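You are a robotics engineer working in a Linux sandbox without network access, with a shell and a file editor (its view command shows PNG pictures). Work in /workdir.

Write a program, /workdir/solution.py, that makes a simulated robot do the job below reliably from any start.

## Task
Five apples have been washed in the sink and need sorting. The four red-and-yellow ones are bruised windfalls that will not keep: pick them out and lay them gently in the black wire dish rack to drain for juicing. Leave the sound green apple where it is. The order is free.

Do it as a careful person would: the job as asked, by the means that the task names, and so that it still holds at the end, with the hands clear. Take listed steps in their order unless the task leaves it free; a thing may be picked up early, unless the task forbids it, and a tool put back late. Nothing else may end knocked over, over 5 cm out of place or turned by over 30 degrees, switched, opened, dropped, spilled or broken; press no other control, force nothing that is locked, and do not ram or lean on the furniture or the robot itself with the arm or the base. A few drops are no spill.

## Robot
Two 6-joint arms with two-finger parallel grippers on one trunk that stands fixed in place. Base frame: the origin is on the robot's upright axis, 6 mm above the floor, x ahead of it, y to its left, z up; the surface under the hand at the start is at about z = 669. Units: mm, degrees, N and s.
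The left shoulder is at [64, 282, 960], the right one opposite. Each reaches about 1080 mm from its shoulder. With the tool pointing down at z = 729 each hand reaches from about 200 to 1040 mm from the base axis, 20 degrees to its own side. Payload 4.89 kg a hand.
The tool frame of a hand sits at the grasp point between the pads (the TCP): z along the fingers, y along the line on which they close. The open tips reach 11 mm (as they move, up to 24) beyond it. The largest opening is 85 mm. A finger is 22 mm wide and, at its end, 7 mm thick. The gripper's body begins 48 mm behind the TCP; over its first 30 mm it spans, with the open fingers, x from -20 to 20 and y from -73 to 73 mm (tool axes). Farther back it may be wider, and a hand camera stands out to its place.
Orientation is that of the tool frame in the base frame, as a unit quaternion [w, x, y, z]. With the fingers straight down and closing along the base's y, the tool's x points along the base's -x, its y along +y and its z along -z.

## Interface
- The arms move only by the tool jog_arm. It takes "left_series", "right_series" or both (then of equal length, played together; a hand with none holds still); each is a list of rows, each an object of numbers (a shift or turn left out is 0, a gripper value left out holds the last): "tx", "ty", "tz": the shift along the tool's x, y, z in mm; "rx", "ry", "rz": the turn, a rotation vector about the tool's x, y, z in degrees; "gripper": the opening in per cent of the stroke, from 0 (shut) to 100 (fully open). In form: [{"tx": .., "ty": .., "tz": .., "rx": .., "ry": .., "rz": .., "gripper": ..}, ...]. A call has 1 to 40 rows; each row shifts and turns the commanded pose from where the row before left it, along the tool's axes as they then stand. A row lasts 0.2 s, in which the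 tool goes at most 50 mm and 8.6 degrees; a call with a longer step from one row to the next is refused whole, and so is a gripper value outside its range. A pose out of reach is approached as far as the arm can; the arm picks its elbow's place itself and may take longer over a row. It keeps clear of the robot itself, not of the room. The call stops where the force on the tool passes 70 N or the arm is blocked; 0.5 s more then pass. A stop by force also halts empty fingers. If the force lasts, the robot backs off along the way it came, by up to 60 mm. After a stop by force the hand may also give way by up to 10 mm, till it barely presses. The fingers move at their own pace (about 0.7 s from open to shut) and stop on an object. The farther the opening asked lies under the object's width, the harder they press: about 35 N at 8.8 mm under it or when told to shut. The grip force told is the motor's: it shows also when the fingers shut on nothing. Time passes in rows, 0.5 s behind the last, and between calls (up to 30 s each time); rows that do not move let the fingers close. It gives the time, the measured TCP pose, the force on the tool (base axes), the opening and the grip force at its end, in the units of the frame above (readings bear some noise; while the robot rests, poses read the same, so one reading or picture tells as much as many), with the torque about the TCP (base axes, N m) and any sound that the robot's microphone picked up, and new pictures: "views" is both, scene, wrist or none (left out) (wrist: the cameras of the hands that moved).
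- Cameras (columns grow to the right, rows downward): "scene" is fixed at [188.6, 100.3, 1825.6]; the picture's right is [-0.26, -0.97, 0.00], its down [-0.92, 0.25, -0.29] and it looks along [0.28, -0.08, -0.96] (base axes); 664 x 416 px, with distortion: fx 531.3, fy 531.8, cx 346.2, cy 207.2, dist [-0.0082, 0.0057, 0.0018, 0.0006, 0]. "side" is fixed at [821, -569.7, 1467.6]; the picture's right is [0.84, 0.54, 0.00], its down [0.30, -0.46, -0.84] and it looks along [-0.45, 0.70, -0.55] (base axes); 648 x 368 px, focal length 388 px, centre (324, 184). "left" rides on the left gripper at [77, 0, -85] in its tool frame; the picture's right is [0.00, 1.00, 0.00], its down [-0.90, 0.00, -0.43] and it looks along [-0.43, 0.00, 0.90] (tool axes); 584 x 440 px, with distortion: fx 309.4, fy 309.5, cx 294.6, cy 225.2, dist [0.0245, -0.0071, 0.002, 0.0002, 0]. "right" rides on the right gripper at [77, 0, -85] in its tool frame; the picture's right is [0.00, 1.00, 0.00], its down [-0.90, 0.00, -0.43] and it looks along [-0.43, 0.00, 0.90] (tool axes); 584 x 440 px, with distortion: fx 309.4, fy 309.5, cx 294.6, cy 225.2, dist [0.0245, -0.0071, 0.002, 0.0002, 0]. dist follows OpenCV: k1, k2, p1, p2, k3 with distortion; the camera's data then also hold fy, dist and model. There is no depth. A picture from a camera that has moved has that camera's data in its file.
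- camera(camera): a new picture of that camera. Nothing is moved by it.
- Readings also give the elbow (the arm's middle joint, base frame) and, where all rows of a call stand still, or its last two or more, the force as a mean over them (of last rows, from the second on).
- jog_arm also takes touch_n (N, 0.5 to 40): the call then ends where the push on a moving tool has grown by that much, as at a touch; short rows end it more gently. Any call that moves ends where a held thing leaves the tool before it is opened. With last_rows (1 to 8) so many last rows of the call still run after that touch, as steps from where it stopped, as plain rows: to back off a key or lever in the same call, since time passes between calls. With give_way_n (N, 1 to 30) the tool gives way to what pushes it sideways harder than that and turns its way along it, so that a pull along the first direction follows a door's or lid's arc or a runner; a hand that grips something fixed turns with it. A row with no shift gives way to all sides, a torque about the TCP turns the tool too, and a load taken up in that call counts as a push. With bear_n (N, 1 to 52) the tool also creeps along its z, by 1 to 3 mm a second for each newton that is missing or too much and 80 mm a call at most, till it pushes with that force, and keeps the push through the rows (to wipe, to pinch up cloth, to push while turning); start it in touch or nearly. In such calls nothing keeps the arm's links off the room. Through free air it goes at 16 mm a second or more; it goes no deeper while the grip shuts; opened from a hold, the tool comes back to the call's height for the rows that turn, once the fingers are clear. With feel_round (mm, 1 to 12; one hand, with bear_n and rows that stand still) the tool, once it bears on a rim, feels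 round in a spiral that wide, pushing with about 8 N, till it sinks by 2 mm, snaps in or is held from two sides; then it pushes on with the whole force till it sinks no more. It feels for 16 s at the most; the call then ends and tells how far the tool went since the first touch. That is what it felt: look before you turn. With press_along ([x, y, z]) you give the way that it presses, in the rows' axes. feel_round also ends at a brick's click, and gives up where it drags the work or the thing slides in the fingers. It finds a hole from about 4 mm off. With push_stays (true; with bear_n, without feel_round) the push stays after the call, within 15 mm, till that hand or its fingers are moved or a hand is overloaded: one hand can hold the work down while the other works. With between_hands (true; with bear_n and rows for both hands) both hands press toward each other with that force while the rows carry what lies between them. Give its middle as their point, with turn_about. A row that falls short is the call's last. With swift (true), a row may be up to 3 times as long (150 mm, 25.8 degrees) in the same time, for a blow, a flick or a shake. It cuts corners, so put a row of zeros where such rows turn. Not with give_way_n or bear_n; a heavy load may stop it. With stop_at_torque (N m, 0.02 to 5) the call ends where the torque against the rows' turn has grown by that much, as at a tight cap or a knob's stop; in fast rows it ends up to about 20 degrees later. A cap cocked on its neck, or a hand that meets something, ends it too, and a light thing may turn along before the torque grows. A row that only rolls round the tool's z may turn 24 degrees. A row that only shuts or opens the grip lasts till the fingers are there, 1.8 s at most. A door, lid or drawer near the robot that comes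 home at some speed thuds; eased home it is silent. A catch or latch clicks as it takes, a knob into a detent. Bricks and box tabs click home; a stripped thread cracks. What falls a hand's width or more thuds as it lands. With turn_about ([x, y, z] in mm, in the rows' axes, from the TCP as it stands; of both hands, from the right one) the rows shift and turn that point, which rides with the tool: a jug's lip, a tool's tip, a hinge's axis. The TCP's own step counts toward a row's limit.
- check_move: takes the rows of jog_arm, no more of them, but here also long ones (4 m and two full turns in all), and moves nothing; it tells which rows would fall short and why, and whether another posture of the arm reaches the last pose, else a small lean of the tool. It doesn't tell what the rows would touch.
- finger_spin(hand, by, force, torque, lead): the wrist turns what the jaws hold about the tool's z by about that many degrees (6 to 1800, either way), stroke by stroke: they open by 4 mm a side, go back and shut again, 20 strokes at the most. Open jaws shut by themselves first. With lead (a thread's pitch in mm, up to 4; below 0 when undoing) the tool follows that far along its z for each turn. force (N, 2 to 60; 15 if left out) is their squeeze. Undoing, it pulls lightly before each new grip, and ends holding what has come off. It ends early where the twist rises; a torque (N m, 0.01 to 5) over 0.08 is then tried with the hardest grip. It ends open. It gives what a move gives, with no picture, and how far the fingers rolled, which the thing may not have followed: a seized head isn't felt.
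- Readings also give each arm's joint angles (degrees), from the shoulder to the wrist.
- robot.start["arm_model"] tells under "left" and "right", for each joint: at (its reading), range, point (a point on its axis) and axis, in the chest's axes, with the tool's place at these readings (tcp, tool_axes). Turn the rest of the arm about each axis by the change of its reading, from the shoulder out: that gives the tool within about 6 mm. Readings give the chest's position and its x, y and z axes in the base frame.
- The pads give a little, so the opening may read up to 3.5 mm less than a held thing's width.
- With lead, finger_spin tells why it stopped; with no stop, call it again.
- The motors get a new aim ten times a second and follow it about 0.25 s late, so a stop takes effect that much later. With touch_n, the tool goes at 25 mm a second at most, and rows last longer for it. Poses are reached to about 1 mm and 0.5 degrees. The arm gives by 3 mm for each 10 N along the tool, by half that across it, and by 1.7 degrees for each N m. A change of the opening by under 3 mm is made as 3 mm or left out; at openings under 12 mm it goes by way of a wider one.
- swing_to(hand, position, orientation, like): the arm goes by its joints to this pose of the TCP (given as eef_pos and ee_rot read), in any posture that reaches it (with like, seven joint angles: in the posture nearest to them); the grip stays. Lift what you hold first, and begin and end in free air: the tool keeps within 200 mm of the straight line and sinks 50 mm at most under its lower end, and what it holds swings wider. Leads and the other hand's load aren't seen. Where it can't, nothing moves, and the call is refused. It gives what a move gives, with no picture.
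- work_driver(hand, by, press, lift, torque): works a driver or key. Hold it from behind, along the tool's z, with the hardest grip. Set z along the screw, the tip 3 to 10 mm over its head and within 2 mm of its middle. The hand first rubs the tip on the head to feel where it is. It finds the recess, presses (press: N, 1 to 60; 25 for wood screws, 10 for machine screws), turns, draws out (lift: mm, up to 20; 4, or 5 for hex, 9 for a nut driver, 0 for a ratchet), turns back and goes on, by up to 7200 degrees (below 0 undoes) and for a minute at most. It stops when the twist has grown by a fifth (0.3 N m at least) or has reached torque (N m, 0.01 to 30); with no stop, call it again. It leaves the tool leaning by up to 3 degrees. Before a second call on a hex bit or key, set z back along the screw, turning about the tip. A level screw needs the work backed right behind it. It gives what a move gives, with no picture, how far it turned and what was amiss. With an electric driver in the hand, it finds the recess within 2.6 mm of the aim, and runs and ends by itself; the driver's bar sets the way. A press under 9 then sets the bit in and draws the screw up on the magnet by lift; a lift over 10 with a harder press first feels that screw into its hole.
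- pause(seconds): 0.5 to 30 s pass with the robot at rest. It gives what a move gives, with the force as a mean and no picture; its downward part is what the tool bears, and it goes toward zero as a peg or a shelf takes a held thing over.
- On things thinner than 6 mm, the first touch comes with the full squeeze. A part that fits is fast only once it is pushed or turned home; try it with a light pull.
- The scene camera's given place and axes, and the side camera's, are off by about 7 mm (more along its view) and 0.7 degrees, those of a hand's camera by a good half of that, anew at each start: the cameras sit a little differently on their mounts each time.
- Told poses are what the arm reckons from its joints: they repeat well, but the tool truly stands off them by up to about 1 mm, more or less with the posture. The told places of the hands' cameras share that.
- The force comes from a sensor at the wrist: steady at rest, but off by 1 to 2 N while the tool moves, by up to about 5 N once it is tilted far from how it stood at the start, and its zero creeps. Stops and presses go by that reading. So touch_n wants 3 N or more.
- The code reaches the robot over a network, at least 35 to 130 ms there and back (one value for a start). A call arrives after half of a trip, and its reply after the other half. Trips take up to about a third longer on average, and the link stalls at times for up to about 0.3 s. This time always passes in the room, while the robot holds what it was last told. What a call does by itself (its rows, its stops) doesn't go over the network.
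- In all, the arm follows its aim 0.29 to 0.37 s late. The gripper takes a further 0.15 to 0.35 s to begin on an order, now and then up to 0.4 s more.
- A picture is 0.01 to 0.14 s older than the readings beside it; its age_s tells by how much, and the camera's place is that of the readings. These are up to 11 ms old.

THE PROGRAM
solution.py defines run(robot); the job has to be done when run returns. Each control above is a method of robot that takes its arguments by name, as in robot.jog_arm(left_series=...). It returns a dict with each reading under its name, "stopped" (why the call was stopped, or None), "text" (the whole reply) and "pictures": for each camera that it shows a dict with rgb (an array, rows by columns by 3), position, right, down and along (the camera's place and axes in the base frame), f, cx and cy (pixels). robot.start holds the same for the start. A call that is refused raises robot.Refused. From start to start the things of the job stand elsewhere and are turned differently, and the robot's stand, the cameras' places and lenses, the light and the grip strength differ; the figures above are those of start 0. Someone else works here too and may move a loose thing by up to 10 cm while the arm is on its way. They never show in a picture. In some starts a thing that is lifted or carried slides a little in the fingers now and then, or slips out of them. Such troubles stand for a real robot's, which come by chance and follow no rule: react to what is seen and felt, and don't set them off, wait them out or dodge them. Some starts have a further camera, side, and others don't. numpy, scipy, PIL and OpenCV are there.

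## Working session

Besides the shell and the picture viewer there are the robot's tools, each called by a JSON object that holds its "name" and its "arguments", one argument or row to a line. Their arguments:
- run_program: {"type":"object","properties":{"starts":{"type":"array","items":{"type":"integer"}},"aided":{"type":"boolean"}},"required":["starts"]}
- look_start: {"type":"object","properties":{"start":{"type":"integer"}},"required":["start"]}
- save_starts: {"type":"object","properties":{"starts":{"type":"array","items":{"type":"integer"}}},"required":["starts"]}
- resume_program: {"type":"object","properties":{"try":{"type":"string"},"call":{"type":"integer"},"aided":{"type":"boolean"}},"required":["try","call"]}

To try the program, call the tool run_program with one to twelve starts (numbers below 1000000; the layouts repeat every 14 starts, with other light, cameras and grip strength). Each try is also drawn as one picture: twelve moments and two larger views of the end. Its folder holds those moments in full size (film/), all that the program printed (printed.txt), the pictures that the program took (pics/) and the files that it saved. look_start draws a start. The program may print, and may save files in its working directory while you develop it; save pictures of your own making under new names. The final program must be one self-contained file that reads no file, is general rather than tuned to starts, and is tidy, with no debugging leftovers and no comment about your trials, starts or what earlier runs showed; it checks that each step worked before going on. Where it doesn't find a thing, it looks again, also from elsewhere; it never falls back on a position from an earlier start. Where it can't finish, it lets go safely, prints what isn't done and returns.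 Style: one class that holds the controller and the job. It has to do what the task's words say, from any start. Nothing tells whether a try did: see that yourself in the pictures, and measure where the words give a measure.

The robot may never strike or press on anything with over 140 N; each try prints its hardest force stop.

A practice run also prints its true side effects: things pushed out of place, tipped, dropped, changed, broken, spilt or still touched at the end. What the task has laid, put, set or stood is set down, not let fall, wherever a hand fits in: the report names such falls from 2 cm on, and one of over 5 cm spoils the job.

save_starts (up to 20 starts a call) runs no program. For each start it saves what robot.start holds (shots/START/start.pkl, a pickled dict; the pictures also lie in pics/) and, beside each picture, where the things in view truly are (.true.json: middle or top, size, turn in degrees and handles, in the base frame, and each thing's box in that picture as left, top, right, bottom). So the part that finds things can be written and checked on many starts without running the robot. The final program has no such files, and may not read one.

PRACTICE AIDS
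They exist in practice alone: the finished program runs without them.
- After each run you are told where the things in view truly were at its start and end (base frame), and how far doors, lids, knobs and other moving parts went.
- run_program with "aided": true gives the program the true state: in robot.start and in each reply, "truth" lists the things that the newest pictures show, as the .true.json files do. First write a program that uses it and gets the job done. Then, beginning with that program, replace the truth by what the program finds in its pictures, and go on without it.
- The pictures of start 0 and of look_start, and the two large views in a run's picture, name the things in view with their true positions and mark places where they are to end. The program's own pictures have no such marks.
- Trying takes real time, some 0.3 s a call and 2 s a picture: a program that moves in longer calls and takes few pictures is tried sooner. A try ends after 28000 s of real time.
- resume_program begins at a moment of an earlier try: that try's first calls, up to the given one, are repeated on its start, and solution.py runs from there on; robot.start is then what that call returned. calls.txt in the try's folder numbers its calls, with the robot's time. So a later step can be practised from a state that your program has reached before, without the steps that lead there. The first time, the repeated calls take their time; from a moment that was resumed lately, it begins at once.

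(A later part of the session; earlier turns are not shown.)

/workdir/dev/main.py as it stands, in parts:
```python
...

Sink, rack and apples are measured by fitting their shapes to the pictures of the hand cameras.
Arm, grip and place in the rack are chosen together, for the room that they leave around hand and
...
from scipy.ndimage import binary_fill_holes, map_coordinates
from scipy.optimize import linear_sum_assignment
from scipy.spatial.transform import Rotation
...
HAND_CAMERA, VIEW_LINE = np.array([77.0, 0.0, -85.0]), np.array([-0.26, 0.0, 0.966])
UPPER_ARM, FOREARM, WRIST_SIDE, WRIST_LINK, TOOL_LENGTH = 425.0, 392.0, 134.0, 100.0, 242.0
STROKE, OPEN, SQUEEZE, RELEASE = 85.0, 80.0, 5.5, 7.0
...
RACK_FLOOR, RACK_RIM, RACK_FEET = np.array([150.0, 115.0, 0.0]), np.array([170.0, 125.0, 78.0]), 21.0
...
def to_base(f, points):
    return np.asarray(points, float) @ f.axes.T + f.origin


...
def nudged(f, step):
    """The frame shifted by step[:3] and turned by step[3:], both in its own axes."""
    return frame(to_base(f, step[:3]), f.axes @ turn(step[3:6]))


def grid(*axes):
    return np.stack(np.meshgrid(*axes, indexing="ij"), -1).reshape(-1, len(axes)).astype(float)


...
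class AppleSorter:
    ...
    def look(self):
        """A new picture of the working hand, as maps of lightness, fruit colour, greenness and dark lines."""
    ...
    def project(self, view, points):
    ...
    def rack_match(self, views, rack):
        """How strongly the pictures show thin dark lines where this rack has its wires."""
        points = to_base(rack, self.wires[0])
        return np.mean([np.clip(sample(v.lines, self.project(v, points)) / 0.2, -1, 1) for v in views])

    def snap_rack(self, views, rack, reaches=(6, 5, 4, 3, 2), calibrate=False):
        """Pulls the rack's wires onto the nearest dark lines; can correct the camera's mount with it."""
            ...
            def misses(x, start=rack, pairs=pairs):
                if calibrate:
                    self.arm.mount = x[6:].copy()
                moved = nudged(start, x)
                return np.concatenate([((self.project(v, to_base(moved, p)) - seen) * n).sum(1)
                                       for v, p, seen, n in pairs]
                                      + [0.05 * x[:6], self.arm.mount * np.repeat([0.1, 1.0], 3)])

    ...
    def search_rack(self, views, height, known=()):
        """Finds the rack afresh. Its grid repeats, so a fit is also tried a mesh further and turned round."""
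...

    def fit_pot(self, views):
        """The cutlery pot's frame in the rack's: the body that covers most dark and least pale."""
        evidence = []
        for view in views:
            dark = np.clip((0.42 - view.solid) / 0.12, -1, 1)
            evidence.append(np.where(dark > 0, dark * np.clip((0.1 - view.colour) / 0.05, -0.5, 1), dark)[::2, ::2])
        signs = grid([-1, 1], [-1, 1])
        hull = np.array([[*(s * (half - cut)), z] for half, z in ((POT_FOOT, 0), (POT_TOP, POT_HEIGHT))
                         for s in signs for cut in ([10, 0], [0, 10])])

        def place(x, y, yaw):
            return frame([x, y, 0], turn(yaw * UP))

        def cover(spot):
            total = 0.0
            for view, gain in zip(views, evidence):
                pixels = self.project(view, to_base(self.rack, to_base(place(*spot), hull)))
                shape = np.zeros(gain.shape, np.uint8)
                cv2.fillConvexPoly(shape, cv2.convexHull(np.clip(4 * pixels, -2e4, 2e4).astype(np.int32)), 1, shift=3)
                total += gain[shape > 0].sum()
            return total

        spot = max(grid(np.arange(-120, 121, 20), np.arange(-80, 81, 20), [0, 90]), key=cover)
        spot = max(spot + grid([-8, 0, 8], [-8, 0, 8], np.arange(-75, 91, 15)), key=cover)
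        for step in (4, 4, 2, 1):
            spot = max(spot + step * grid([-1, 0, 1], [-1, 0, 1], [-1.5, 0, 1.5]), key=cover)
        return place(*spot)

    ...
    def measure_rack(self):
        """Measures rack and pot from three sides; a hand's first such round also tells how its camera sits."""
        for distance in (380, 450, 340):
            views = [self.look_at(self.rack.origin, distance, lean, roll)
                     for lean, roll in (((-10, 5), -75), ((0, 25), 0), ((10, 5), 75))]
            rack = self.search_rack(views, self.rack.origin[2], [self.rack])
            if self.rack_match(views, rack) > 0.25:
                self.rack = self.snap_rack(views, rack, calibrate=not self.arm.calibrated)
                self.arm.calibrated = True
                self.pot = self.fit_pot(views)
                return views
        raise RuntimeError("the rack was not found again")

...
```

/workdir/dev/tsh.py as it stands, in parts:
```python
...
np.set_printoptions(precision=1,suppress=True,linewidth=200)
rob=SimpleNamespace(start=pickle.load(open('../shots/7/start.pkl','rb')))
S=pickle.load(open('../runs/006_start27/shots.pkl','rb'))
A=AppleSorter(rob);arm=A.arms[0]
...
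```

View /workdir/dev/m.png

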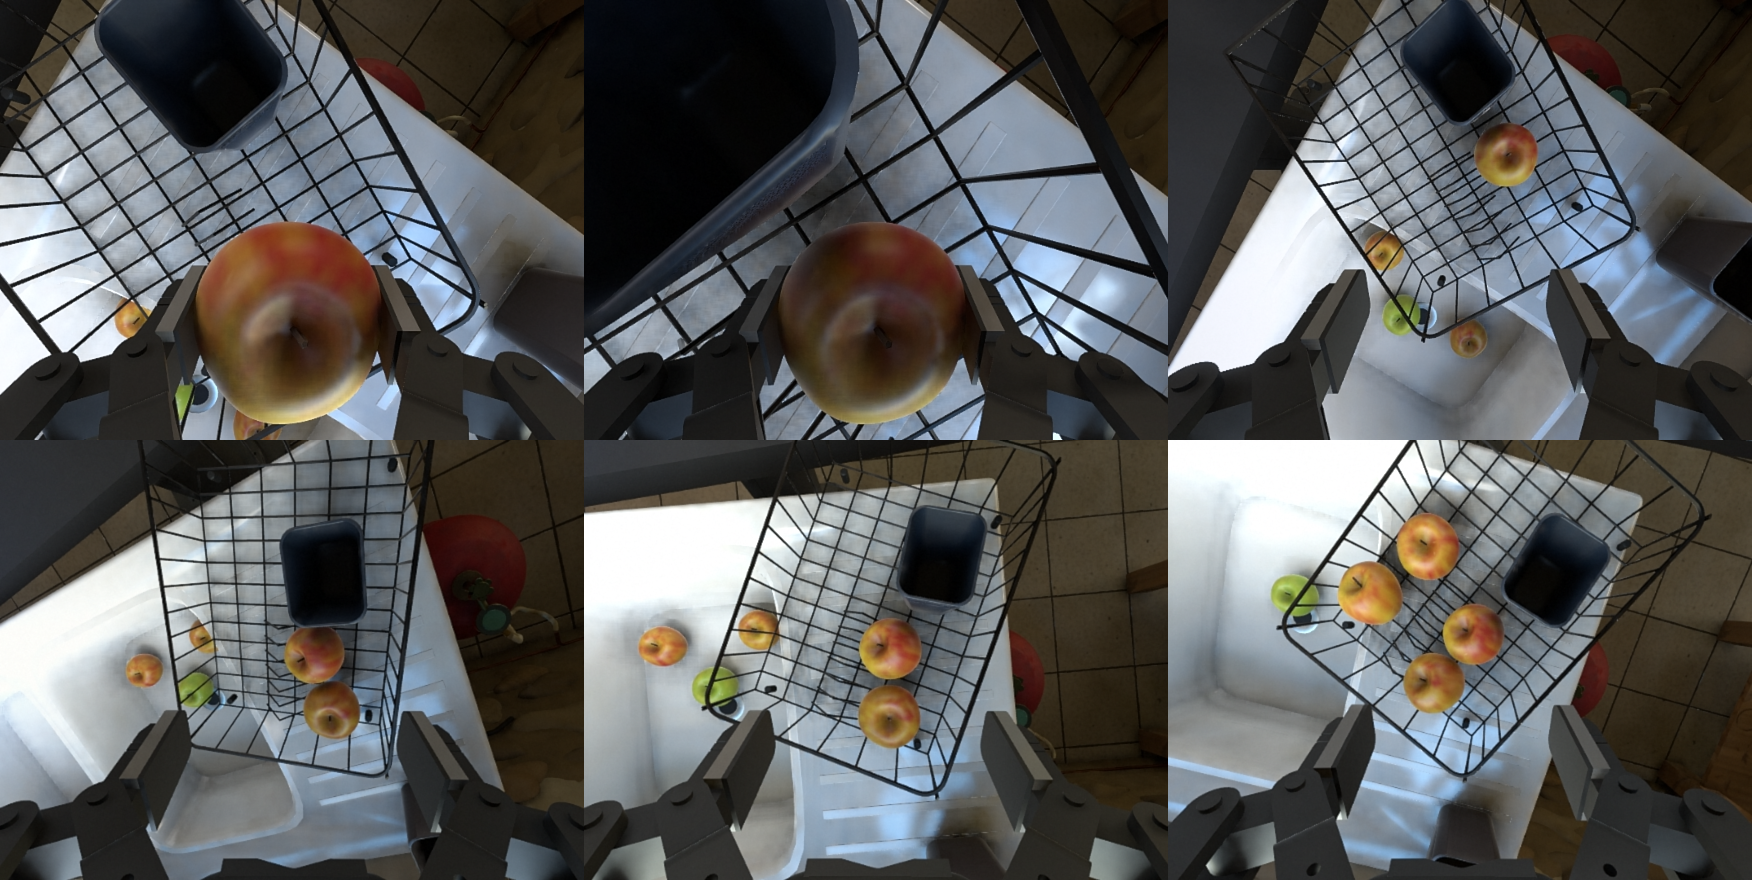

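```bash
cd /workdir; for s in 1 2 5 6 9 11 12; do echo == $s; grep -E "!!|Trying|Stopped" runs/006_start$s/printed.txt | cut -c1-170; done
cd dev; python - <<'E'
s=open('main.py').read()
def rep(a,b):
    global s
    assert s.count(a)==1,(a,s.count(a))
    s=s.replace(a,b)
rep('''    def fit_pot(self, views):''','''    def calibrate(self, views):
        """Finds how the camera sits on its hand, such that all views show the rack in one place; returns the rack."""
        self.arm.mount = np.zeros(6)
        corners = grid([-1, 1], [-1, 1], [0, 1]) * RACK_RIM
        seen = []
        for view in views:
            rack = self.search_rack([view], self.rack.origin[2], [self.rack])
            flip = np.sign(rack.axes[:, 0] @ self.rack.axes[:, 0])
            seen.append(self.project(view, to_base(rack, corners * [flip, flip, 1])))

        def misses(x):
            self.arm.mount = x[6:]
            shown = [self.project(view, to_base(nudged(self.rack, x), corners)) for view in views]
            return np.r_[np.ravel(np.subtract(shown, seen)), MOUNT_STIFFNESS * x[6:]]

        x = least_squares(misses, np.zeros(12)).x
        self.arm.mount = x[6:]
        return self.snap_rack(views, nudged(self.rack, x), calibrate=True)

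    def fit_pot(self, views):''')
rep("self.arm.mount * np.repeat([0.1, 1.0], 3)","MOUNT_STIFFNESS * self.arm.mount")
rep("UPPER_ARM, FOREARM, WRIST_SIDE,","MOUNT_STIFFNESS = np.repeat([0.1, 1.0], 3)  # holds a fitted camera mount near the told one, px per mm or degree\nUPPER_ARM, FOREARM, WRIST_SIDE,")
rep("import linear_sum_assignment","import least_squares, linear_sum_assignment")
rep('''            rack = self.search_rack(views, self.rack.origin[2], [self.rack])
            if self.rack_match(views, rack) > 0.25:
                self.rack = self.snap_rack(views, rack, calibrate=not self.arm.calibrated)
                self.arm.calibrated = True
''','''            known = self.rack if self.arm.calibrated else self.calibrate(views)
            rack = self.search_rack(views, known.origin[2], [known])
            if self.rack_match(views, rack) > (0.25 if self.arm.calibrated else 0.42):
                self.rack, self.arm.calibrated = rack, True
''')
open('main.py','w').write(s)
E
cat > rp.py <<'E'
import pickle,time,sys,glob
from main import *
np.set_printoptions(precision=1,suppress=True,linewidth=200)
START=pickle.load(open('../shots/7/start.pkl','rb'))
class Replay(AppleSorter):
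    def __init__(s,path):
        s.S=pickle.load(open(path+'/shots.pkl','rb'))
        super().__init__(SimpleNamespace(start=START,camera=lambda camera:{'pictures':{camera:s.S[s.n]['pic']}}))
    def view(s,n,restore=True):
        s.n=n;x=s.S[n];s.arm=s.arms[x['cam']=='right'];s.state=x['state']
        if restore: s.arm.mount=x['mount'];s.sink=x['sink'];s.rack=x['rack'];s.pot=x['pot']
        v=s.look();v.truth=x['truth'];return v
    def rerr(s,v,r):
        tr=[t for t in v.truth if 'top' in t and 'rack' in t['name']]
        yaw=np.degrees(np.arctan2(r.axes[1,0],r.axes[0,0]))
        return np.r_[to_base(r,[60,0,0])-tr[0]['top'],(yaw-tr[0]['yaw']+180)%360-180] if tr else ''
def montage(path,ns,w=3,k=1):
    S=pickle.load(open(path+'/shots.pkl','rb'))
    ims=[cv2.putText(np.ascontiguousarray(S[i]['pic']['rgb'],np.uint8),str(i),(5,25),0,.8,(255,0,0),2) for i in ns];ims+=[ims[0]*0]*(-len(ims)%w)
    cv2.imwrite('m.png',cv2.resize(np.vstack([np.hstack(ims[i:i+w]) for i in range(0,len(ims),w)])[:,:,::-1],None,fx=k,fy=k,interpolation=cv2.INTER_AREA))
E
cat > tcal.py <<'E'
from rp import *
for p in sys.argv[1:]:
    A=Replay(p)
    firsts=[2]+[i for i,x in enumerate(A.S) if x['cam']=='right'][:1]
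    for f in firsts:
        t=time.time();V=[A.view(f+i) for i in range(3)]
        r=A.calibrate(V);print(p[-8:],A.arm.name,A.rerr(V[1],r),round(A.rack_match(V,r),2),A.arm.mount,round(time.time()-t,1))
E
export OMP_NUM_THREADS=1 OPENBLAS_NUM_THREADS=1; python tcal.py ../runs/006_start{1,6,10,13,9,4} & python tcal.py ../runs/006_start{2,3,5,11,12} > o2.txt; wait; cat o2.txt
```

```text
== 1
   stays 28 !!NO [426.9 252.3 871.8 -10.3   0.9] [-5.1 -6.4  0.6 -0.3] -0.05
   stays 33 !!NO [427.  252.4 871.7 -10.3   0.9] [-4.9 -6.2  0.4 -0.3] -0.07
   stays 41 !!NO [427.  252.4 871.6 -10.3   0.9] [-5.  -6.3  0.4 -0.3] 0.13
  380.4 r go 1 [418.4 186.2 911.5   0.    0.   60. ] [-0.1  0.3  0.9] [0.1, -0.6, -0.1] 62.8 5.4 !!SHORT stopped in row 14 (right hand): the force on the tool changed by 
   stays 46 !!NO [427.  252.4 871.8 -10.3   0.8] [-5.  -6.2  0.5 -0.3] -0.14
== 2
== 5
  61.8 r go 3 [ 534.   214.1 1147.8    0.     0.   -30. ] [ 4.  -1.4 -2.7] [-0.2, -0.4, 0.1] 85.0 0.0 !!SHORT None
Trying again: a move ended early (None).
  206.2 r go 1 [542.9 269.1 901.    0.  -10.   70. ] [-0.   0.   3.3] [0.4, 0.3, 0.6] 66.5 20.3 !!SHORT stopped in row 13 (right hand): the force on the tool changed by a
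  265.3 r go 1 [516.5 142.3 900.8   0.  -10.  -30. ] [ 0.2 -0.   2.3] [0.9, 0.1, -0.3] 64.4 12.5 !!SHORT stopped in row 13 (right hand): the force on the tool changed by 
== 6
  187.2 r go 1 [505.9 107.2 909.3  -5.  -10.  -30. ] [0.1 0.5 3.7] [-1.0, 1.3, 0.5] 62.4 5.2 !!SHORT stopped in row 12 (right hand): the force on the tool changed by as m
   stays 28 !!NO [545.4 166.2 868.3 179.7   0.3] [-5.6  1.5 -0.   0.7] -0.08
Trying again: the windfall slipped from the fingers.
   stays 32 !!NO [545.4 165.8 868.1 179.7   0.2] [-5.6  1.1 -0.   0.7] -0.15
== 9
== 11
  95.4 l go 1 [419.8 201.1 890.2   0.   20.  150. ] [0.7 0.2 1.4] [-0.7, -0.5, -0.6] 67.7 17.3 !!SHORT stopped in row 14 (left hand): the force on the tool changed by as 
== 12
  86.0 l go 1 [632. -61. 836.   5.  15. -50.] [ -11.7   30.5 -115.8] [-1.0, 0.1, -3.3] 67.2 5.0 !!SHORT stopped in row 2 (left hand): the held thing left the tool; the co
Trying again: the windfall did not come up with the hand.
  103.8 l go 1 [618.9 -27.9 709.5   5.   15.  -50. ] [ 0.7 -0.9  5.6] [-0.5, -0.1, -0.3] 67.2 4.3 !!SHORT stopped in row 10 (left hand): the force on the tool changed by 
6_start1 left [-0.2 -1.   0.1 -0.7] 0.67 [-1.  -4.1 -5.  -0.4  0.4  0.6] 1.5
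6_start1 right [-0.1 -0.3 -0.1 -0.4] 0.63 [ 6.4  1.5 -3.  -0.2  0.2 -0.3] 1.5
6_start6 left [ 0.2 -0.6 -0.4 -0. ] 0.8 [-1.4 -2.7  1.8 -0.2 -0.2 -0.2] 1.6
6_start6 right [-0.  -0.7 -0.   0.2] 0.75 [ 2.1  5.7 -3.9 -0.6  0.  -0.3] 1.5
_start10 left [-1.4  0.4 -1.4  0.2] 0.72 [ 2.9 -2.1  2.4  0.2  0.4 -0.1] 1.3
_start13 left [-1.3  0.  -1.1 -1.6] 0.56 [ 6.4 -2.2 -5.3 -0.   0.1  1.4] 1.8
6_start9 left [ 0.7 -0.3 -3.1 -0.2] 0.76 [-0.1 -4.6  2.8 -0.2 -0.3  0.3] 1.5
6_start9 right [ 1.6 -0.8  0.1  0. ] 0.72 [ 2.3  5.8 -2.   0.1  0.2 -0.4] 1.5
6_start4 left [ 0.8 -1.6  0.5 -0.4] 0.74 [ 2.5  0.7 -0.4  0.1 -0.2  0.2] 1.5
6_start4 right [ 0.6 -1.6 -0.6 -0.8] 0.63 [-0.4  2.5 -8.8 -0.2  0.1  0.3] 1.4
6_start2 left [-0.9  0.5 -0.8 -0. ] 0.68 [-1.9 -1.6 -9.4 -0.4  0.2 -0.9] 1.5
6_start2 right [-1.1  0.3 -0.7 -0.3] 0.57 [-2.4 -3.  -7.6 -0.1 -0.1 -0.1] 1.5
6_start3 left [-1.2  0.3 -0.3  1.1] 0.63 [-3.2 -3.7 -5.4  0.1  0.2 -0.8] 1.5
6_start5 left [-1.  -0.9 -0.1  0.5] 0.75 [-0.9  0.4  0.4  0.3 -0.4 -0.3] 1.5
6_start5 right [-0.1 -0.1 -1.5  0.4] 0.54 [ 0.6  0.   2.  -0.4  0.  -0.1] 1.2
_start11 left [-1.2  0.4 -2.8  0. ] 0.68 [ 0.9 -3.5 -1.2  0.2  0.1  0.3] 1.3
_start11 right [-0.6  0.3 -0.8  0.5] 0.57 [-0.5  4.3  0.9  0.1  0.1 -0.5] 1.4
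_start12 left [-0.5  1.  -1.1  0. ] 0.79 [ 1.7  0.3  3.6 -0.5  0.1  0.5] 1.6
_start12 right [-0.2  0.4 -0.2 -0.1] 0.76 [ 0.2 -0.2 -7.3 -0.4  0.3  0.2] 1.5
```

```bash
cd /workdir/dev; wc main.py log.py; cat main.py | head -520
```

```text
  950  5852 50491 main.py
   52   199  3259 log.py
 1002  6051 53750 total
"""Moves the four windfall apples from the sink into the wire dish rack and leaves the green one.

Sink, rack and apples are measured by fitting their shapes to the pictures of the hand cameras.
Arm, grip and place in the rack are chosen together, for the room that they leave around hand and
arm. Lengths are in mm, angles in degrees and forces in N. A pose is six numbers: the TCP, then the
hand's stance (its lean about x and y, and its turn about the upright).
"""
from itertools import product
from types import SimpleNamespace

import cv2
import numpy as np
from scipy.ndimage import binary_fill_holes, map_coordinates
from scipy.optimize import least_squares, linear_sum_assignment
from scipy.spatial.transform import Rotation

UP = np.array([0.0, 0.0, 1.0])

# The robot. VIEW_LINE is the camera's line of sight to the part of its picture clear of the fingers.
FINGERS_DOWN = np.diag([-1.0, 1.0, -1.0])
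HAND_CAMERA, VIEW_LINE = np.array([77.0, 0.0, -85.0]), np.array([-0.26, 0.0, 0.966])
MOUNT_STIFFNESS = np.repeat([0.1, 1.0], 3)  # holds a fitted camera mount near the told one, px per mm or degree
UPPER_ARM, FOREARM, WRIST_SIDE, WRIST_LINK, TOOL_LENGTH = 425.0, 392.0, 134.0, 100.0, 242.0
STROKE, OPEN, SQUEEZE, RELEASE = 85.0, 80.0, 5.5, 7.0
ABOVE_ALL = 1250.0
RUN_IN = 135.0  # the hand covers this last stretch to and from an apple along its own axis
BARRED = 1000.0  # the cost of a pose that there is no room for

WINDFALLS = 4
APPLE_RADIUS = 33.3
APPLE_REST = 35.5  # height of an apple's middle over what it lies on

# The sink's frame: origin in the drain of the apples' basin, x to the wall, y to the drainboard.
BASIN_DEPTH = 165.0
COUNTER_FRONT, COUNTER_BACK, COUNTER_END = -272.0, 307.0, 447.0
BASIN_FLOOR, BASIN_FLARE = np.array([182.0, 137.0]), np.array([21.0, 17.0])
OTHER_FLOOR, OTHER_DRAIN = np.array([182.0, 155.0]), np.array([0.0, -372.5, 0.0])
BACK_CORNER = np.array([150.0, 280.0, BASIN_DEPTH + 105])  # kept clear for what stands behind the rack
TAP, TAP_WAY = np.array([264.0, -225.0, BASIN_DEPTH]), np.array([-0.98, -0.2, 0.0])
SPOUT_ARC = np.array([[0, 0], [0, 240], [20, 285], [60, 308], [112, 316], [165, 303], [200, 275], [232, 222]])

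# The rack's frame: origin in the middle of its floor, x along it toward the plate prongs.
RACK_FLOOR, RACK_RIM, RACK_FEET = np.array([150.0, 115.0, 0.0]), np.array([170.0, 125.0, 78.0]), 21.0
PRONG_X, PRONG_Y, PRONG_HALF, PRONG_TOP = np.arange(20.0, 141.0, 20.0), -10.0, 30.0, 39.0
POT_FOOT, POT_TOP, POT_HEIGHT = np.array([35.0, 28.0]), np.array([42.5, 35.0]), 101.0
BAY_MIDDLE, BAY_HALF = np.array([60.0, 0.0, 0.0]), np.array([72.0, 92.0])  # the part beyond the cutlery pot
BERTHS = np.array([[42.0, 57.0], [113.0, 60.0], [90.0, -64.0], [6.0, -64.0]])  # two on each side of the prongs


def turn(vector):
    """Rotation matrices of rotation vectors."""
    return Rotation.from_rotvec(vector, degrees=True).as_matrix()


def length(v):
    return np.linalg.norm(v, axis=-1)


def unit(v):
    return v / np.maximum(length(v), 1e-9)[..., None]


def frame(origin, axes):
    return SimpleNamespace(origin=np.array(origin, float), axes=np.array(axes, float))


def to_base(f, points):
    return np.asarray(points, float) @ f.axes.T + f.origin


def to_local(f, points):
    return (np.asarray(points, float) - f.origin) @ f.axes


def nudged(f, step):
    """The frame shifted by step[:3] and turned by step[3:], both in its own axes."""
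    return frame(to_base(f, step[:3]), f.axes @ turn(step[3:6]))


def grid(*axes):
    return np.stack(np.meshgrid(*axes, indexing="ij"), -1).reshape(-1, len(axes)).astype(float)


def sample(image, pixels, outside=0.0):
    return map_coordinates(image, [pixels[..., 1], pixels[..., 0]], order=1, cval=outside)


def rounded_box(xy, half, corner):
    """Signed distance to a rectangle with round corners; below 0 inside."""
    q = np.abs(xy) - half + corner
    return length(np.maximum(q, 0)) + np.minimum(q.max(-1), 0) - corner


def line_gap(points, a, b):
    """Distance to the straight piece from a to b."""
    share = ((points - a) * (b - a)).sum(-1) / ((b - a) ** 2).sum(-1)
    return length(points - a - np.clip(share, 0, 1)[..., None] * (b - a))


def attitude(stance):
    """The tool's axes. A held apple stays upright through all stances of the same lean."""
    return turn(stance * UP) @ turn(stance * [1, 1, 0]) @ FINGERS_DOWN


def shifted(poses, shift):
    return np.concatenate([poses[..., :3] + shift, poses[..., 3:]], -1)


def backed(poses, distance):
    """Poses drawn back along the tool's own axis."""
    return shifted(poses, -distance * attitude(poses[..., 3:])[..., 2])


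class AppleSorter:
    """Controller and job. A step that does not work raises RuntimeError; the job then looks afresh."""

    def __init__(self, robot):
        self.robot, self.state = robot, robot.start
        self.arms = [
            SimpleNamespace(name=name, sign=sign, mount=np.zeros(6), calibrated=False,
                            base=np.add(robot.start["chest position"], robot.start["arm_model"][name]["point"][0]),
                            rest=np.array([280.0, sign * 620.0, ABOVE_ALL, 0.0, 0.0, 0.0]))
            for name, sign in (("left", 1), ("right", -1))]
        self.sink = self.rack = self.pot = self.held = None
        self.apples, self.dead_ends = [], []
        self.wires = self.rack_wires()
        leans = grid(range(-30, 31, 5), range(-30, 31, 5))
        self.leans = leans[length(leans) <= 32]
        self.stances = np.array([[*lean, yaw] for lean in self.leans for yaw in range(-180, 180, 10)])

    # ------------------------------------------------------------------ pictures

    def look(self):
        """A new picture of the working hand, as maps of lightness, fruit colour, greenness and dark lines."""
        picture = self.robot.camera(camera=self.arm.name)["pictures"][self.arm.name]
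        rgb = cv2.GaussianBlur(np.asarray(picture["rgb"], np.float32), (0, 0), 0.8)
        dimmest = rgb.min(2)
        pale = dimmest >= 0.5 * np.percentile(dimmest, 95)
        unclipped = pale & (rgb.max(2) < 250)
        rgb /= np.maximum(np.median(rgb[unclipped if unclipped.sum() > 2000 else pale], 0), 1)
        red, green, blue = np.moveaxis(rgb, 2, 0)
        light, warm = rgb.mean(2), np.maximum(red, green)
        disc = cv2.getStructuringElement(cv2.MORPH_ELLIPSE, (15, 15))
        lines = cv2.morphologyEx(np.log(light + 0.2), cv2.MORPH_BLACKHAT, disc)
        axes = np.array([picture["right"], picture["down"], picture["along"]], float).T
        return SimpleNamespace(
            arm=self.arm,
            told=frame(picture["position"], Rotation.from_matrix(axes).as_matrix()),
            lens=np.array([[picture["f"], 0, picture["cx"]],
                           [0, picture.get("fy", picture["f"]), picture["cy"]], [0, 0, 1]], float),
            dist=np.array(picture.get("dist", np.zeros(5)), float),
            light=light,
            solid=cv2.morphologyEx(light, cv2.MORPH_CLOSE, disc[2:-2, 2:-2]),
            colour=(warm - blue) / (warm + 0.25),
            greenness=(green - red) / (green + red + 0.05),
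            lines=cv2.GaussianBlur(lines, (0, 0), 1.1) - cv2.GaussianBlur(lines, (0, 0), 5))

    @staticmethod
    def eye(view):
        """The camera's frame, corrected for how it really sits on its mount."""
        return nudged(view.told, view.arm.mount)

    def project(self, view, points):
        q = to_local(self.eye(view), points)
        depth = np.maximum(q[..., 2], 1.0)
        x, y = q[..., 0] / depth, q[..., 1] / depth
        k1, k2, p1, p2, k3 = view.dist
        r = np.minimum(x * x + y * y, 2.5)
        gain = 1 + r * (k1 + r * (k2 + r * k3)) + 2 * (r < 2.5) * (p1 * y + p2 * x)
        bent = np.stack([x * gain + p2 * r, y * gain + p1 * r], -1)
        return bent * view.lens.diagonal()[:2] + view.lens[:2, 2]

    def rays(self, view, pixels):
        flat = cv2.undistortPoints(np.asarray(pixels, float).reshape(-1, 1, 2), view.lens, view.dist)
        return unit(np.c_[flat[:, 0], np.ones(len(flat))]) @ self.eye(view).axes.T

    # ------------------------------------------------------------------ finding apples

    def outline(self, view, axis, spread):
        """Fits a ball's outline near the cone (axis, tangent of half its angle); None if there is none."""
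        eye = self.eye(view).origin
        around = np.linspace(0, 2 * np.pi, 60, endpoint=False)
        triples = (np.arange(60)[:, None, None] + np.array([[0, 8, 16], [0, 13, 26], [0, 20, 40]])) % 60
        for reach in (0.5, 0.25, 0.15):
            side = unit(np.cross(axis, view.told.axes[:, 0]))
            spokes = np.outer(np.cos(around), side) + np.outer(np.sin(around), np.cross(axis, side))
            steps = spread * np.linspace(1 - reach, 1 + reach, 61)
            fan = unit(axis + spokes[:, None] * steps[:, None])
            profile = sample(view.colour, self.project(view, eye + 100 * fan), np.nan)
            gap = int(np.clip(max(1.5 / view.lens[0, 0], 0.03 * spread) / (steps[1] - steps[0]), 1, 15))
            fall = np.nan_to_num(profile[:, :-2 * gap] - profile[:, 2 * gap:])
            edge, sharp = fan[np.arange(60), fall.argmax(1) + gap], fall.max(1) > 0.07
            a, b, c = np.moveaxis(edge[triples.reshape(-1, 3)], 1, 0)
            normals = unit(np.cross(b - a, c - a))
            angles = np.arccos(np.clip(np.abs(normals @ edge.T), 0, 1))
            own = np.arccos(np.clip(np.abs((normals * a).sum(1, keepdims=True)), 0, 1))
            agree = sharp & (np.abs(angles - own) < max(0.8 / view.lens[0, 0], 0.035 * spread))
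            rim = agree[agree.sum(1).argmax()]
            if rim.sum() < 16:
                return None
            cone = np.linalg.lstsq(edge[rim], np.ones(rim.sum()), rcond=None)[0]
            axis, spread = unit(cone), np.sqrt(max(cone @ cone - 1, 1e-6))
        face = axis + spread * spokes[:, None] * np.linspace(0.3, 0.85, 5)[:, None]
        face = self.project(view, eye + 100 * face)
        fruit = sample(view.colour, face) > 0.22
        if fruit.mean() < 0.55 or rim.mean() < 0.4:
            return None
        distance = APPLE_RADIUS * np.hypot(1, spread) / spread
        return SimpleNamespace(eye=eye, axis=axis, distance=distance, at=eye + distance * axis, whole=rim.mean(),
                               green=np.median(sample(view.greenness, face)[fruit]) > -0.05)

    def spot_apples(self, view):
        """All apples in a picture, each placed by its apparent size."""
        found = []
        for level in (0.28, 0.4):
            mask = cv2.morphologyEx((view.colour > level).astype(np.uint8), cv2.MORPH_CLOSE, np.ones((5, 5)))
            holes = (binary_fill_holes(mask) & (mask == 0)).astype(np.uint8)
            mask |= holes & ~cv2.morphologyEx(holes, cv2.MORPH_OPEN, np.ones((25, 25)))
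            depth = cv2.distanceTransform(np.pad(mask, 1), cv2.DIST_L2, 5)[1:-1, 1:-1].copy()
            for _ in range(30):
                _, radius, _, pixel = cv2.minMaxLoc(depth)
                if radius < 9:
                    break
                cv2.circle(depth, pixel, int(1.3 * radius), 0, -1)
                rays = self.rays(view, pixel + radius * np.array([[0, 0], [1, 0], [0, 1]]))
                apple = self.outline(view, rays[0], length(rays[1:] - rays[0]).max())
                if apple:
                    found.append(apple)
        apples = []
        for apple in sorted(found, key=lambda a: -a.whole):
            if all(length(apple.axis - a.axis) * a.distance > 0.9 * APPLE_RADIUS for a in apples):
                apples.append(apple)
        return apples

    def triangulate_apples(self, views):
        """The middles of the apples that show in more than one picture."""
        *others, first = sorted(([a for a in self.spot_apples(v) if a.whole > 0.6] for v in views), key=len)
        middles = []
        for apple in first:
            same = [apple] + [a for seen in others for a in seen if length(a.at - apple.at) < 45]
            across = [np.eye(3) - np.outer(a.axis, a.axis) for a in same]
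            if np.linalg.eigvalsh(sum(across))[0] > 0.02:
                middle = np.linalg.solve(sum(across), sum(m @ a.eye for m, a in zip(across, same)))
                if max(length(m @ (middle - a.eye)) for m, a in zip(across, same)) < 6:
                    middles.append(middle)
        return np.reshape(middles, (-1, 3))

    def note_apples(self, view):
        """Updates the apples from a picture and returns those seen lying somewhere.

        An apple lies where its line of sight meets a support, if its apparent size agrees with that.
        """
        seen = []
        for apple in self.spot_apples(view):
            in_hand = to_local(self.tool(), apple.at)
            if self.held and length(in_hand) < 45:
                self.note_slide(in_hand)
                continue
            scales = np.linspace(0.82, 1.14, 321)
            line = apple.eye + np.outer(scales * apple.distance, apple.axis)
            miss = np.abs(self.altitude(line)) + 20 * np.abs(scales - 1)
            apple.at = line[miss.argmin()]
            in_basin = to_local(self.sink, apple.at)[2] < BASIN_DEPTH
            if miss.min() < 6 and apple.whole > (0.45 if in_basin else 0.6):
                seen.append(apple)
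        for apple in seen:
            others = [a for a in self.apples if length(a.at - apple.at) > 1.5 * APPLE_RADIUS]
            if apple.whole > 0.7 or len(others) == len(self.apples):
                self.apples = others + [apple]
        return seen

    def note_slide(self, in_hand):
        """Moves the held apple's middle by as much as it has shifted since its last picture."""
        if self.held.seen is not None:
            self.held.middle = self.held.middle + in_hand - self.held.seen
        self.held.seen = in_hand

    # ------------------------------------------------------------------ finding the sink

    def fit_sink(self, views, apples):
        """The sink's frame from the apples' height and the counter's front and end; None if unclear."""
        guess = np.r_[np.median(apples[:, :2], 0), np.median(apples[:, 2]) - APPLE_REST]
        front = grid([COUNTER_FRONT], np.arange(-500, COUNTER_END - 15, 15), [BASIN_DEPTH])
        end = grid(np.arange(COUNTER_FRONT + 15, COUNTER_BACK - 15, 10), [COUNTER_END], [BASIN_DEPTH])

        def slide(sink, edge, outward, shifts):
            points = edge + shifts[:, None, None] * outward
            step = []
            for view in views:
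                inner, outer = (sample(view.solid, self.project(view, to_base(sink, points + d * outward)), np.nan)
                                for d in (-2.5, 2.5))
                step.append(np.nan_to_num((inner - outer) / (np.maximum(inner, outer) + 0.3)))
            score = np.sum(step, 0).mean(1)
            return score.max(), shifts[score.argmax()] * outward

        sink = frame(guess, np.eye(3))
        for yaws, shifts in ((np.arange(-30, 30.1, 1.5), np.arange(-180.0, 181, 4)),
                             (np.arange(-1.6, 1.7, 0.2), np.arange(-10.0, 10.1, 0.5))):
            fits = []
            for yaw in yaws:
                turned = nudged(sink, [0, 0, 0, 0, 0, yaw])
                (a, to_front), (b, to_end) = (slide(turned, front, np.array([-1.0, 0, 0]), shifts),
                                              slide(turned, end, np.array([0, 1.0, 0]), shifts))
                fits.append((a + b, frame(to_base(turned, to_front + to_end), turned.axes)))
            sink = max(fits, key=lambda fit: fit[0])[1]
        return sink if self.drain_shows(views, sink) else None

    def drain_shows(self, views, sink):
        """Whether a dark drain hole is seen where this sink would have one."""
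        ring = turn(np.outer(np.arange(0, 360, 30), UP))[:, 0]
        for view in views:
            for drain in (np.zeros(3), OTHER_DRAIN):
                hole, around = (sample(view.light, self.project(view, to_base(sink, drain + r * ring)), np.nan)
                                for r in (9, 38))
                if hole.max() < 0.6 * around.min():
                    return True
        return False

    # ------------------------------------------------------------------ finding the rack

    @staticmethod
    def rack_wires():
        """Points along the rack's wires and the wires' directions there."""
        wires = []
        for s in (-1, 1):
            for t in np.linspace(-1, 1, 13):
                wires += [(RACK_FLOOR * [t, 0, 1], RACK_FLOOR * [t, s, 1]),
                          (RACK_FLOOR * [t, s, 1], RACK_RIM * [t, s, 1])]
            for t in np.linspace(-1, 1, 7):
                wires += [(RACK_FLOOR * [0, t, 1], RACK_FLOOR * [s, t, 1]),
                          (RACK_FLOOR * [s, t, 1], RACK_RIM * [s, t, 1])]
            wires += 2 * [(RACK_RIM * [-0.9, s, 1], RACK_RIM * [0.9, s, 1]),
                          (RACK_RIM * [s, -0.85, 1], RACK_RIM * [s, 0.85, 1])]
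            wires += [(np.array([x, PRONG_Y + s * PRONG_HALF, 0]), np.array([x, PRONG_Y, PRONG_TOP]))
                      for x in PRONG_X]
        points, directions = [], []
        for a, b in wires:
            count = int(length(b - a) / 11)
            points += [a + (b - a) * (i + 0.5) / count for i in range(count)]
            directions += [unit(b - a)] * count
        return np.array(points), np.array(directions)

    def rack_match(self, views, rack):
        """How strongly the pictures show thin dark lines where this rack has its wires."""
        points = to_base(rack, self.wires[0])
        return np.mean([np.clip(sample(v.lines, self.project(v, points)) / 0.2, -1, 1) for v in views])

    def snap_rack(self, views, rack, reaches=(6, 5, 4, 3, 2), calibrate=False):
        """Pulls the rack's wires onto the nearest dark lines; can correct the camera's mount with it."""
        points, directions = self.wires
        for reach in reaches:
            offsets = np.linspace(-reach, reach, 8 * reach + 1)
            pairs = []
            for view in views:
                pixels = self.project(view, to_base(rack, points))
                normal = unit(self.project(view, to_base(rack, points + directions)) - pixels)[:, ::-1] * [1, -1]
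                dark = sample(view.lines, pixels[:, None] + offsets[:, None] * normal[:, None])
                peak = dark.max(1, keepdims=True)
                good = (peak[:, 0] > 0.06) & (np.maximum(dark[:, 0], dark[:, -1]) < 0.85 * peak[:, 0])
                near = np.abs(offsets - offsets[dark.argmax(1), None]) < 2
                weight = (near * np.maximum(dark - 0.7 * peak, 0))[good]
                shift = weight @ offsets / weight.sum(1)
                pairs.append((view, points[good], pixels[good] + shift[:, None] * normal[good], normal[good]))

            def misses(x, start=rack, pairs=pairs):
                if calibrate:
                    self.arm.mount = x[6:].copy()
                moved = nudged(start, x)
                return np.concatenate([((self.project(v, to_base(moved, p)) - seen) * n).sum(1)
                                       for v, p, seen, n in pairs]
                                      + [0.05 * x[:6], MOUNT_STIFFNESS * self.arm.mount])

            x = np.r_[np.zeros(6), self.arm.mount] if calibrate else np.zeros(6)
            for _ in range(4 if calibrate else 2):
                slopes = np.array([misses(x + 0.01 * e) for e in np.eye(len(x))])
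                miss = misses(x)
                weight = 1 / np.sqrt(1 + (3 * miss / reach) ** 2)
                x = x - np.linalg.lstsq((100 * (slopes - miss) * weight).T, miss * weight, rcond=None)[0]
            if calibrate:
                self.arm.mount = x[6:]
            rack = nudged(rack, x)
        return rack

    def rack_guesses(self, view, height):
        """The few best places and turns for the rack's floor grid in one picture."""
        cell, half = 3.0, 70
        span = np.arange(-600, 600, cell)
        corner = np.r_[self.eye(view).origin[:2], height]
        plan = sample(view.lines, self.project(view, corner + grid(span, span, [0]))).reshape(len(span), -1)
        plan = cv2.GaussianBlur(np.clip(plan, -0.2, 0.2), (0, 0), 0.7)
        floor = np.r_[grid(np.linspace(-1, 1, 13), np.linspace(-1, 1, 80), [0]),
                      grid(np.linspace(-1, 1, 100), np.linspace(-1, 1, 7), [0])] * RACK_FLOOR
        guesses = []
        for yaw in range(0, 180, 2):
            stamp = np.zeros((2 * half + 1, 2 * half + 1), np.float32)
            cells = np.rint(floor @ turn(yaw * UP).T / cell).astype(int) + half
            stamp[cells[:, 0], cells[:, 1]] = 1
            _, score, _, (j, i) = cv2.minMaxLoc(cv2.matchTemplate(plan, stamp, cv2.TM_CCORR))
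            guesses.append((score, frame(corner + [span[i + half], span[j + half], 0], turn(yaw * UP))))
        return [rack for _, rack in sorted(guesses, key=lambda g: -g[0])[:3]]

    def search_rack(self, views, height, known=()):
        """Finds the rack afresh. Its grid repeats, so a fit is also tried a mesh further and turned round."""
        def best(guesses):
            fits = [self.snap_rack(views, guess) for guess in guesses]
            return max(((self.rack_match(views, fit), fit) for fit in fits), key=lambda f: f[0])

        score, rack = best([*known, *(self.snap_rack([v], g) for v in views for g in self.rack_guesses(v, height))])
        steps = [np.r_[step * RACK_FLOOR / [6, 3, 1], 0, 0, 0] for step in grid([-1, 0, 1], [-1, 0, 1], [0])]
        for _ in range(6):
            better, other = best([nudged(rack, s if s.any() else [0, 0, 0, 0, 0, 180]) for s in steps])
            if better < score + 0.003:
                break
            score, rack = better, other
        return rack

    def calibrate(self, views):
        """Finds how the camera sits on its hand, such that all views show the rack in one place; returns the rack."""
        self.arm.mount = np.zeros(6)
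        corners = grid([-1, 1], [-1, 1], [0, 1]) * RACK_RIM
        seen = []
        for view in views:
            rack = self.search_rack([view], self.rack.origin[2], [self.rack])
            flip = np.sign(rack.axes[:, 0] @ self.rack.axes[:, 0])
            seen.append(self.project(view, to_base(rack, corners * [flip, flip, 1])))

        def misses(x):
            self.arm.mount = x[6:]
            shown = [self.project(view, to_base(nudged(self.rack, x), corners)) for view in views]
            return np.r_[np.ravel(np.subtract(shown, seen)), MOUNT_STIFFNESS * x[6:]]

        x = least_squares(misses, np.zeros(12)).x
        self.arm.mount = x[6:]
        return self.snap_rack(views, nudged(self.rack, x), calibrate=True)

    def fit_pot(self, views):
        """The cutlery pot's frame in the rack's: the body that covers most dark and least pale."""
        evidence = []
        for view in views:
            dark = np.clip((0.42 - view.solid) / 0.12, -1, 1)
            evidence.append(np.where(dark > 0, dark * np.clip((0.1 - view.colour) / 0.05, -0.5, 1), dark)[::2, ::2])
        signs = grid([-1, 1], [-1, 1])
        hull = np.array([[*(s * (half - cut)), z] for half, z in ((POT_FOOT, 0), (POT_TOP, POT_HEIGHT))
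                         for s in signs for cut in ([10, 0], [0, 10])])

        def place(x, y, yaw):
            return frame([x, y, 0], turn(yaw * UP))

        def cover(spot):
            total = 0.0
            for view, gain in zip(views, evidence):
                pixels = self.project(view, to_base(self.rack, to_base(place(*spot), hull)))
                shape = np.zeros(gain.shape, np.uint8)
                cv2.fillConvexPoly(shape, cv2.convexHull(np.clip(4 * pixels, -2e4, 2e4).astype(np.int32)), 1, shift=3)
                total += gain[shape > 0].sum()
            return total

        spot = max(grid(np.arange(-120, 121, 20), np.arange(-80, 81, 20), [0, 90]), key=cover)
        spot = max(spot + grid([-8, 0, 8], [-8, 0, 8], np.arange(-75, 91, 15)), key=cover)
        for step in (4, 4, 2, 1):
            spot = max(spot + step * grid([-1, 0, 1], [-1, 0, 1], [-1.5, 0, 1.5]), key=cover)
        return place(*spot)

    # ------------------------------------------------------------------ room for hand and arm

    @staticmethod
    def hand_balls(opening, laden):
        """Balls (x, y, z, radius) in the tool's frame that cover its load, fingers, links, camera and body."""
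        y = opening / 2
        tip = np.sqrt(57 ** 2 - (y - 4) ** 2) - 31.5
        half = [(x, y + 6, tip - back, 6.5) for x in (-5.5, 5.5) for back in (5, 16, 27, 38)]
        half += [(x, y + 5, tip - 45, 8) for x in (-12, 12)]
        half += [(x, *joint, 10) for x in (-9, 9) for joint in np.linspace([y + 21, tip - 54], [60, -87], 3)]
        half += [(0, 20, -70, 22), (0, 12, -90, 30), (-48, 8, -91, 13), (-48, 8, -116, 13)]
        middle = [(0, 0, 0, APPLE_RADIUS - 4)] if laden else []
        middle += [(85, 0, -102, 22), (55, 0, -120, 14)] + [(0, 0, z, 40) for z in range(-125, -251, -25)]
        return np.r_[half, np.array(half) * [1, -1, 1, 1], middle]

    @staticmethod
    def arm_shape(arm, poses):
        """For each pose: the arm's joints in the room, the hand's roll, and whether the arm gets there."""
        axes = attitude(poses[:, 3:])
        wrist = poses[:, :3] - TOOL_LENGTH * axes[:, :, 2]
        offset = wrist - arm.base
        heading = np.arctan2(offset[:, 1], offset[:, 0]) + arm.sign * np.arcsin(
            WRIST_SIDE / np.maximum(length(offset[:, :2]), WRIST_SIDE))
        left = np.c_[-np.sin(heading), np.cos(heading), 0 * heading]
        side, link = arm.sign * left, unit(np.cross(axes[:, :, 2], left))
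        shoulder = arm.base - WRIST_SIDE * side
        knuckle = wrist - WRIST_LINK * link
        span, out = length(knuckle - shoulder), unit(knuckle - shoulder)
        along = np.minimum((span ** 2 + UPPER_ARM ** 2 - FOREARM ** 2) / (2 * span), UPPER_ARM)[:, None]
        elbow = shoulder + along * out + np.sqrt(UPPER_ARM ** 2 - along ** 2) * np.cross(out, left)
        roll = np.degrees(np.arctan2(-(axes[:, :, 1] * link).sum(1), -(axes[:, :, 0] * link).sum(1)))
        reaches = (span > 160) & (span < UPPER_ARM + FOREARM - 12) & (np.abs(roll) < 160)
        return SimpleNamespace(axes=axes, wrist=wrist, link=link, knuckle=knuckle, side=side, shoulder=shoulder,
                               elbow=elbow, heading=np.degrees(heading), roll=roll, reaches=reaches)

    @staticmethod
    def inside_basin(p):
        """For points in the sink's frame: how far they are inside a basin's walls."""
        flare = BASIN_FLARE * np.clip(p[..., 2:] / BASIN_DEPTH, 0, 1)
        return -np.minimum(rounded_box(p[..., :2], BASIN_FLOOR + flare, 48),
                           rounded_box((p - OTHER_DRAIN)[..., :2], OTHER_FLOOR + flare, 48))

    def in_rack(self, points):
        p = to_local(self.rack, points)
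        return (rounded_box(p[..., :2], RACK_FLOOR[:2], 0) < 0) & (p[..., 2] > 0)

    def in_bay(self, points):
        return self.in_rack(points) & (rounded_box((to_local(self.rack, points) - BAY_MIDDLE)[..., :2], BAY_HALF, 0) < 0)

    def altitude(self, middles):
        """How far apples would have to sink to lie in the rack, on the counter or in a basin."""
        p = to_local(self.sink, middles)
        x, y, z = np.moveaxis(p, -1, 0)
        height = np.where(self.inside_basin(p) > 0, z, z - BASIN_DEPTH)
        height = np.where((x > COUNTER_FRONT) & (x < COUNTER_BACK) & (y < COUNTER_END), height, 1e3)
        return np.where(self.in_rack(middles), to_local(self.rack, middles)[..., 2], height) - APPLE_REST
```

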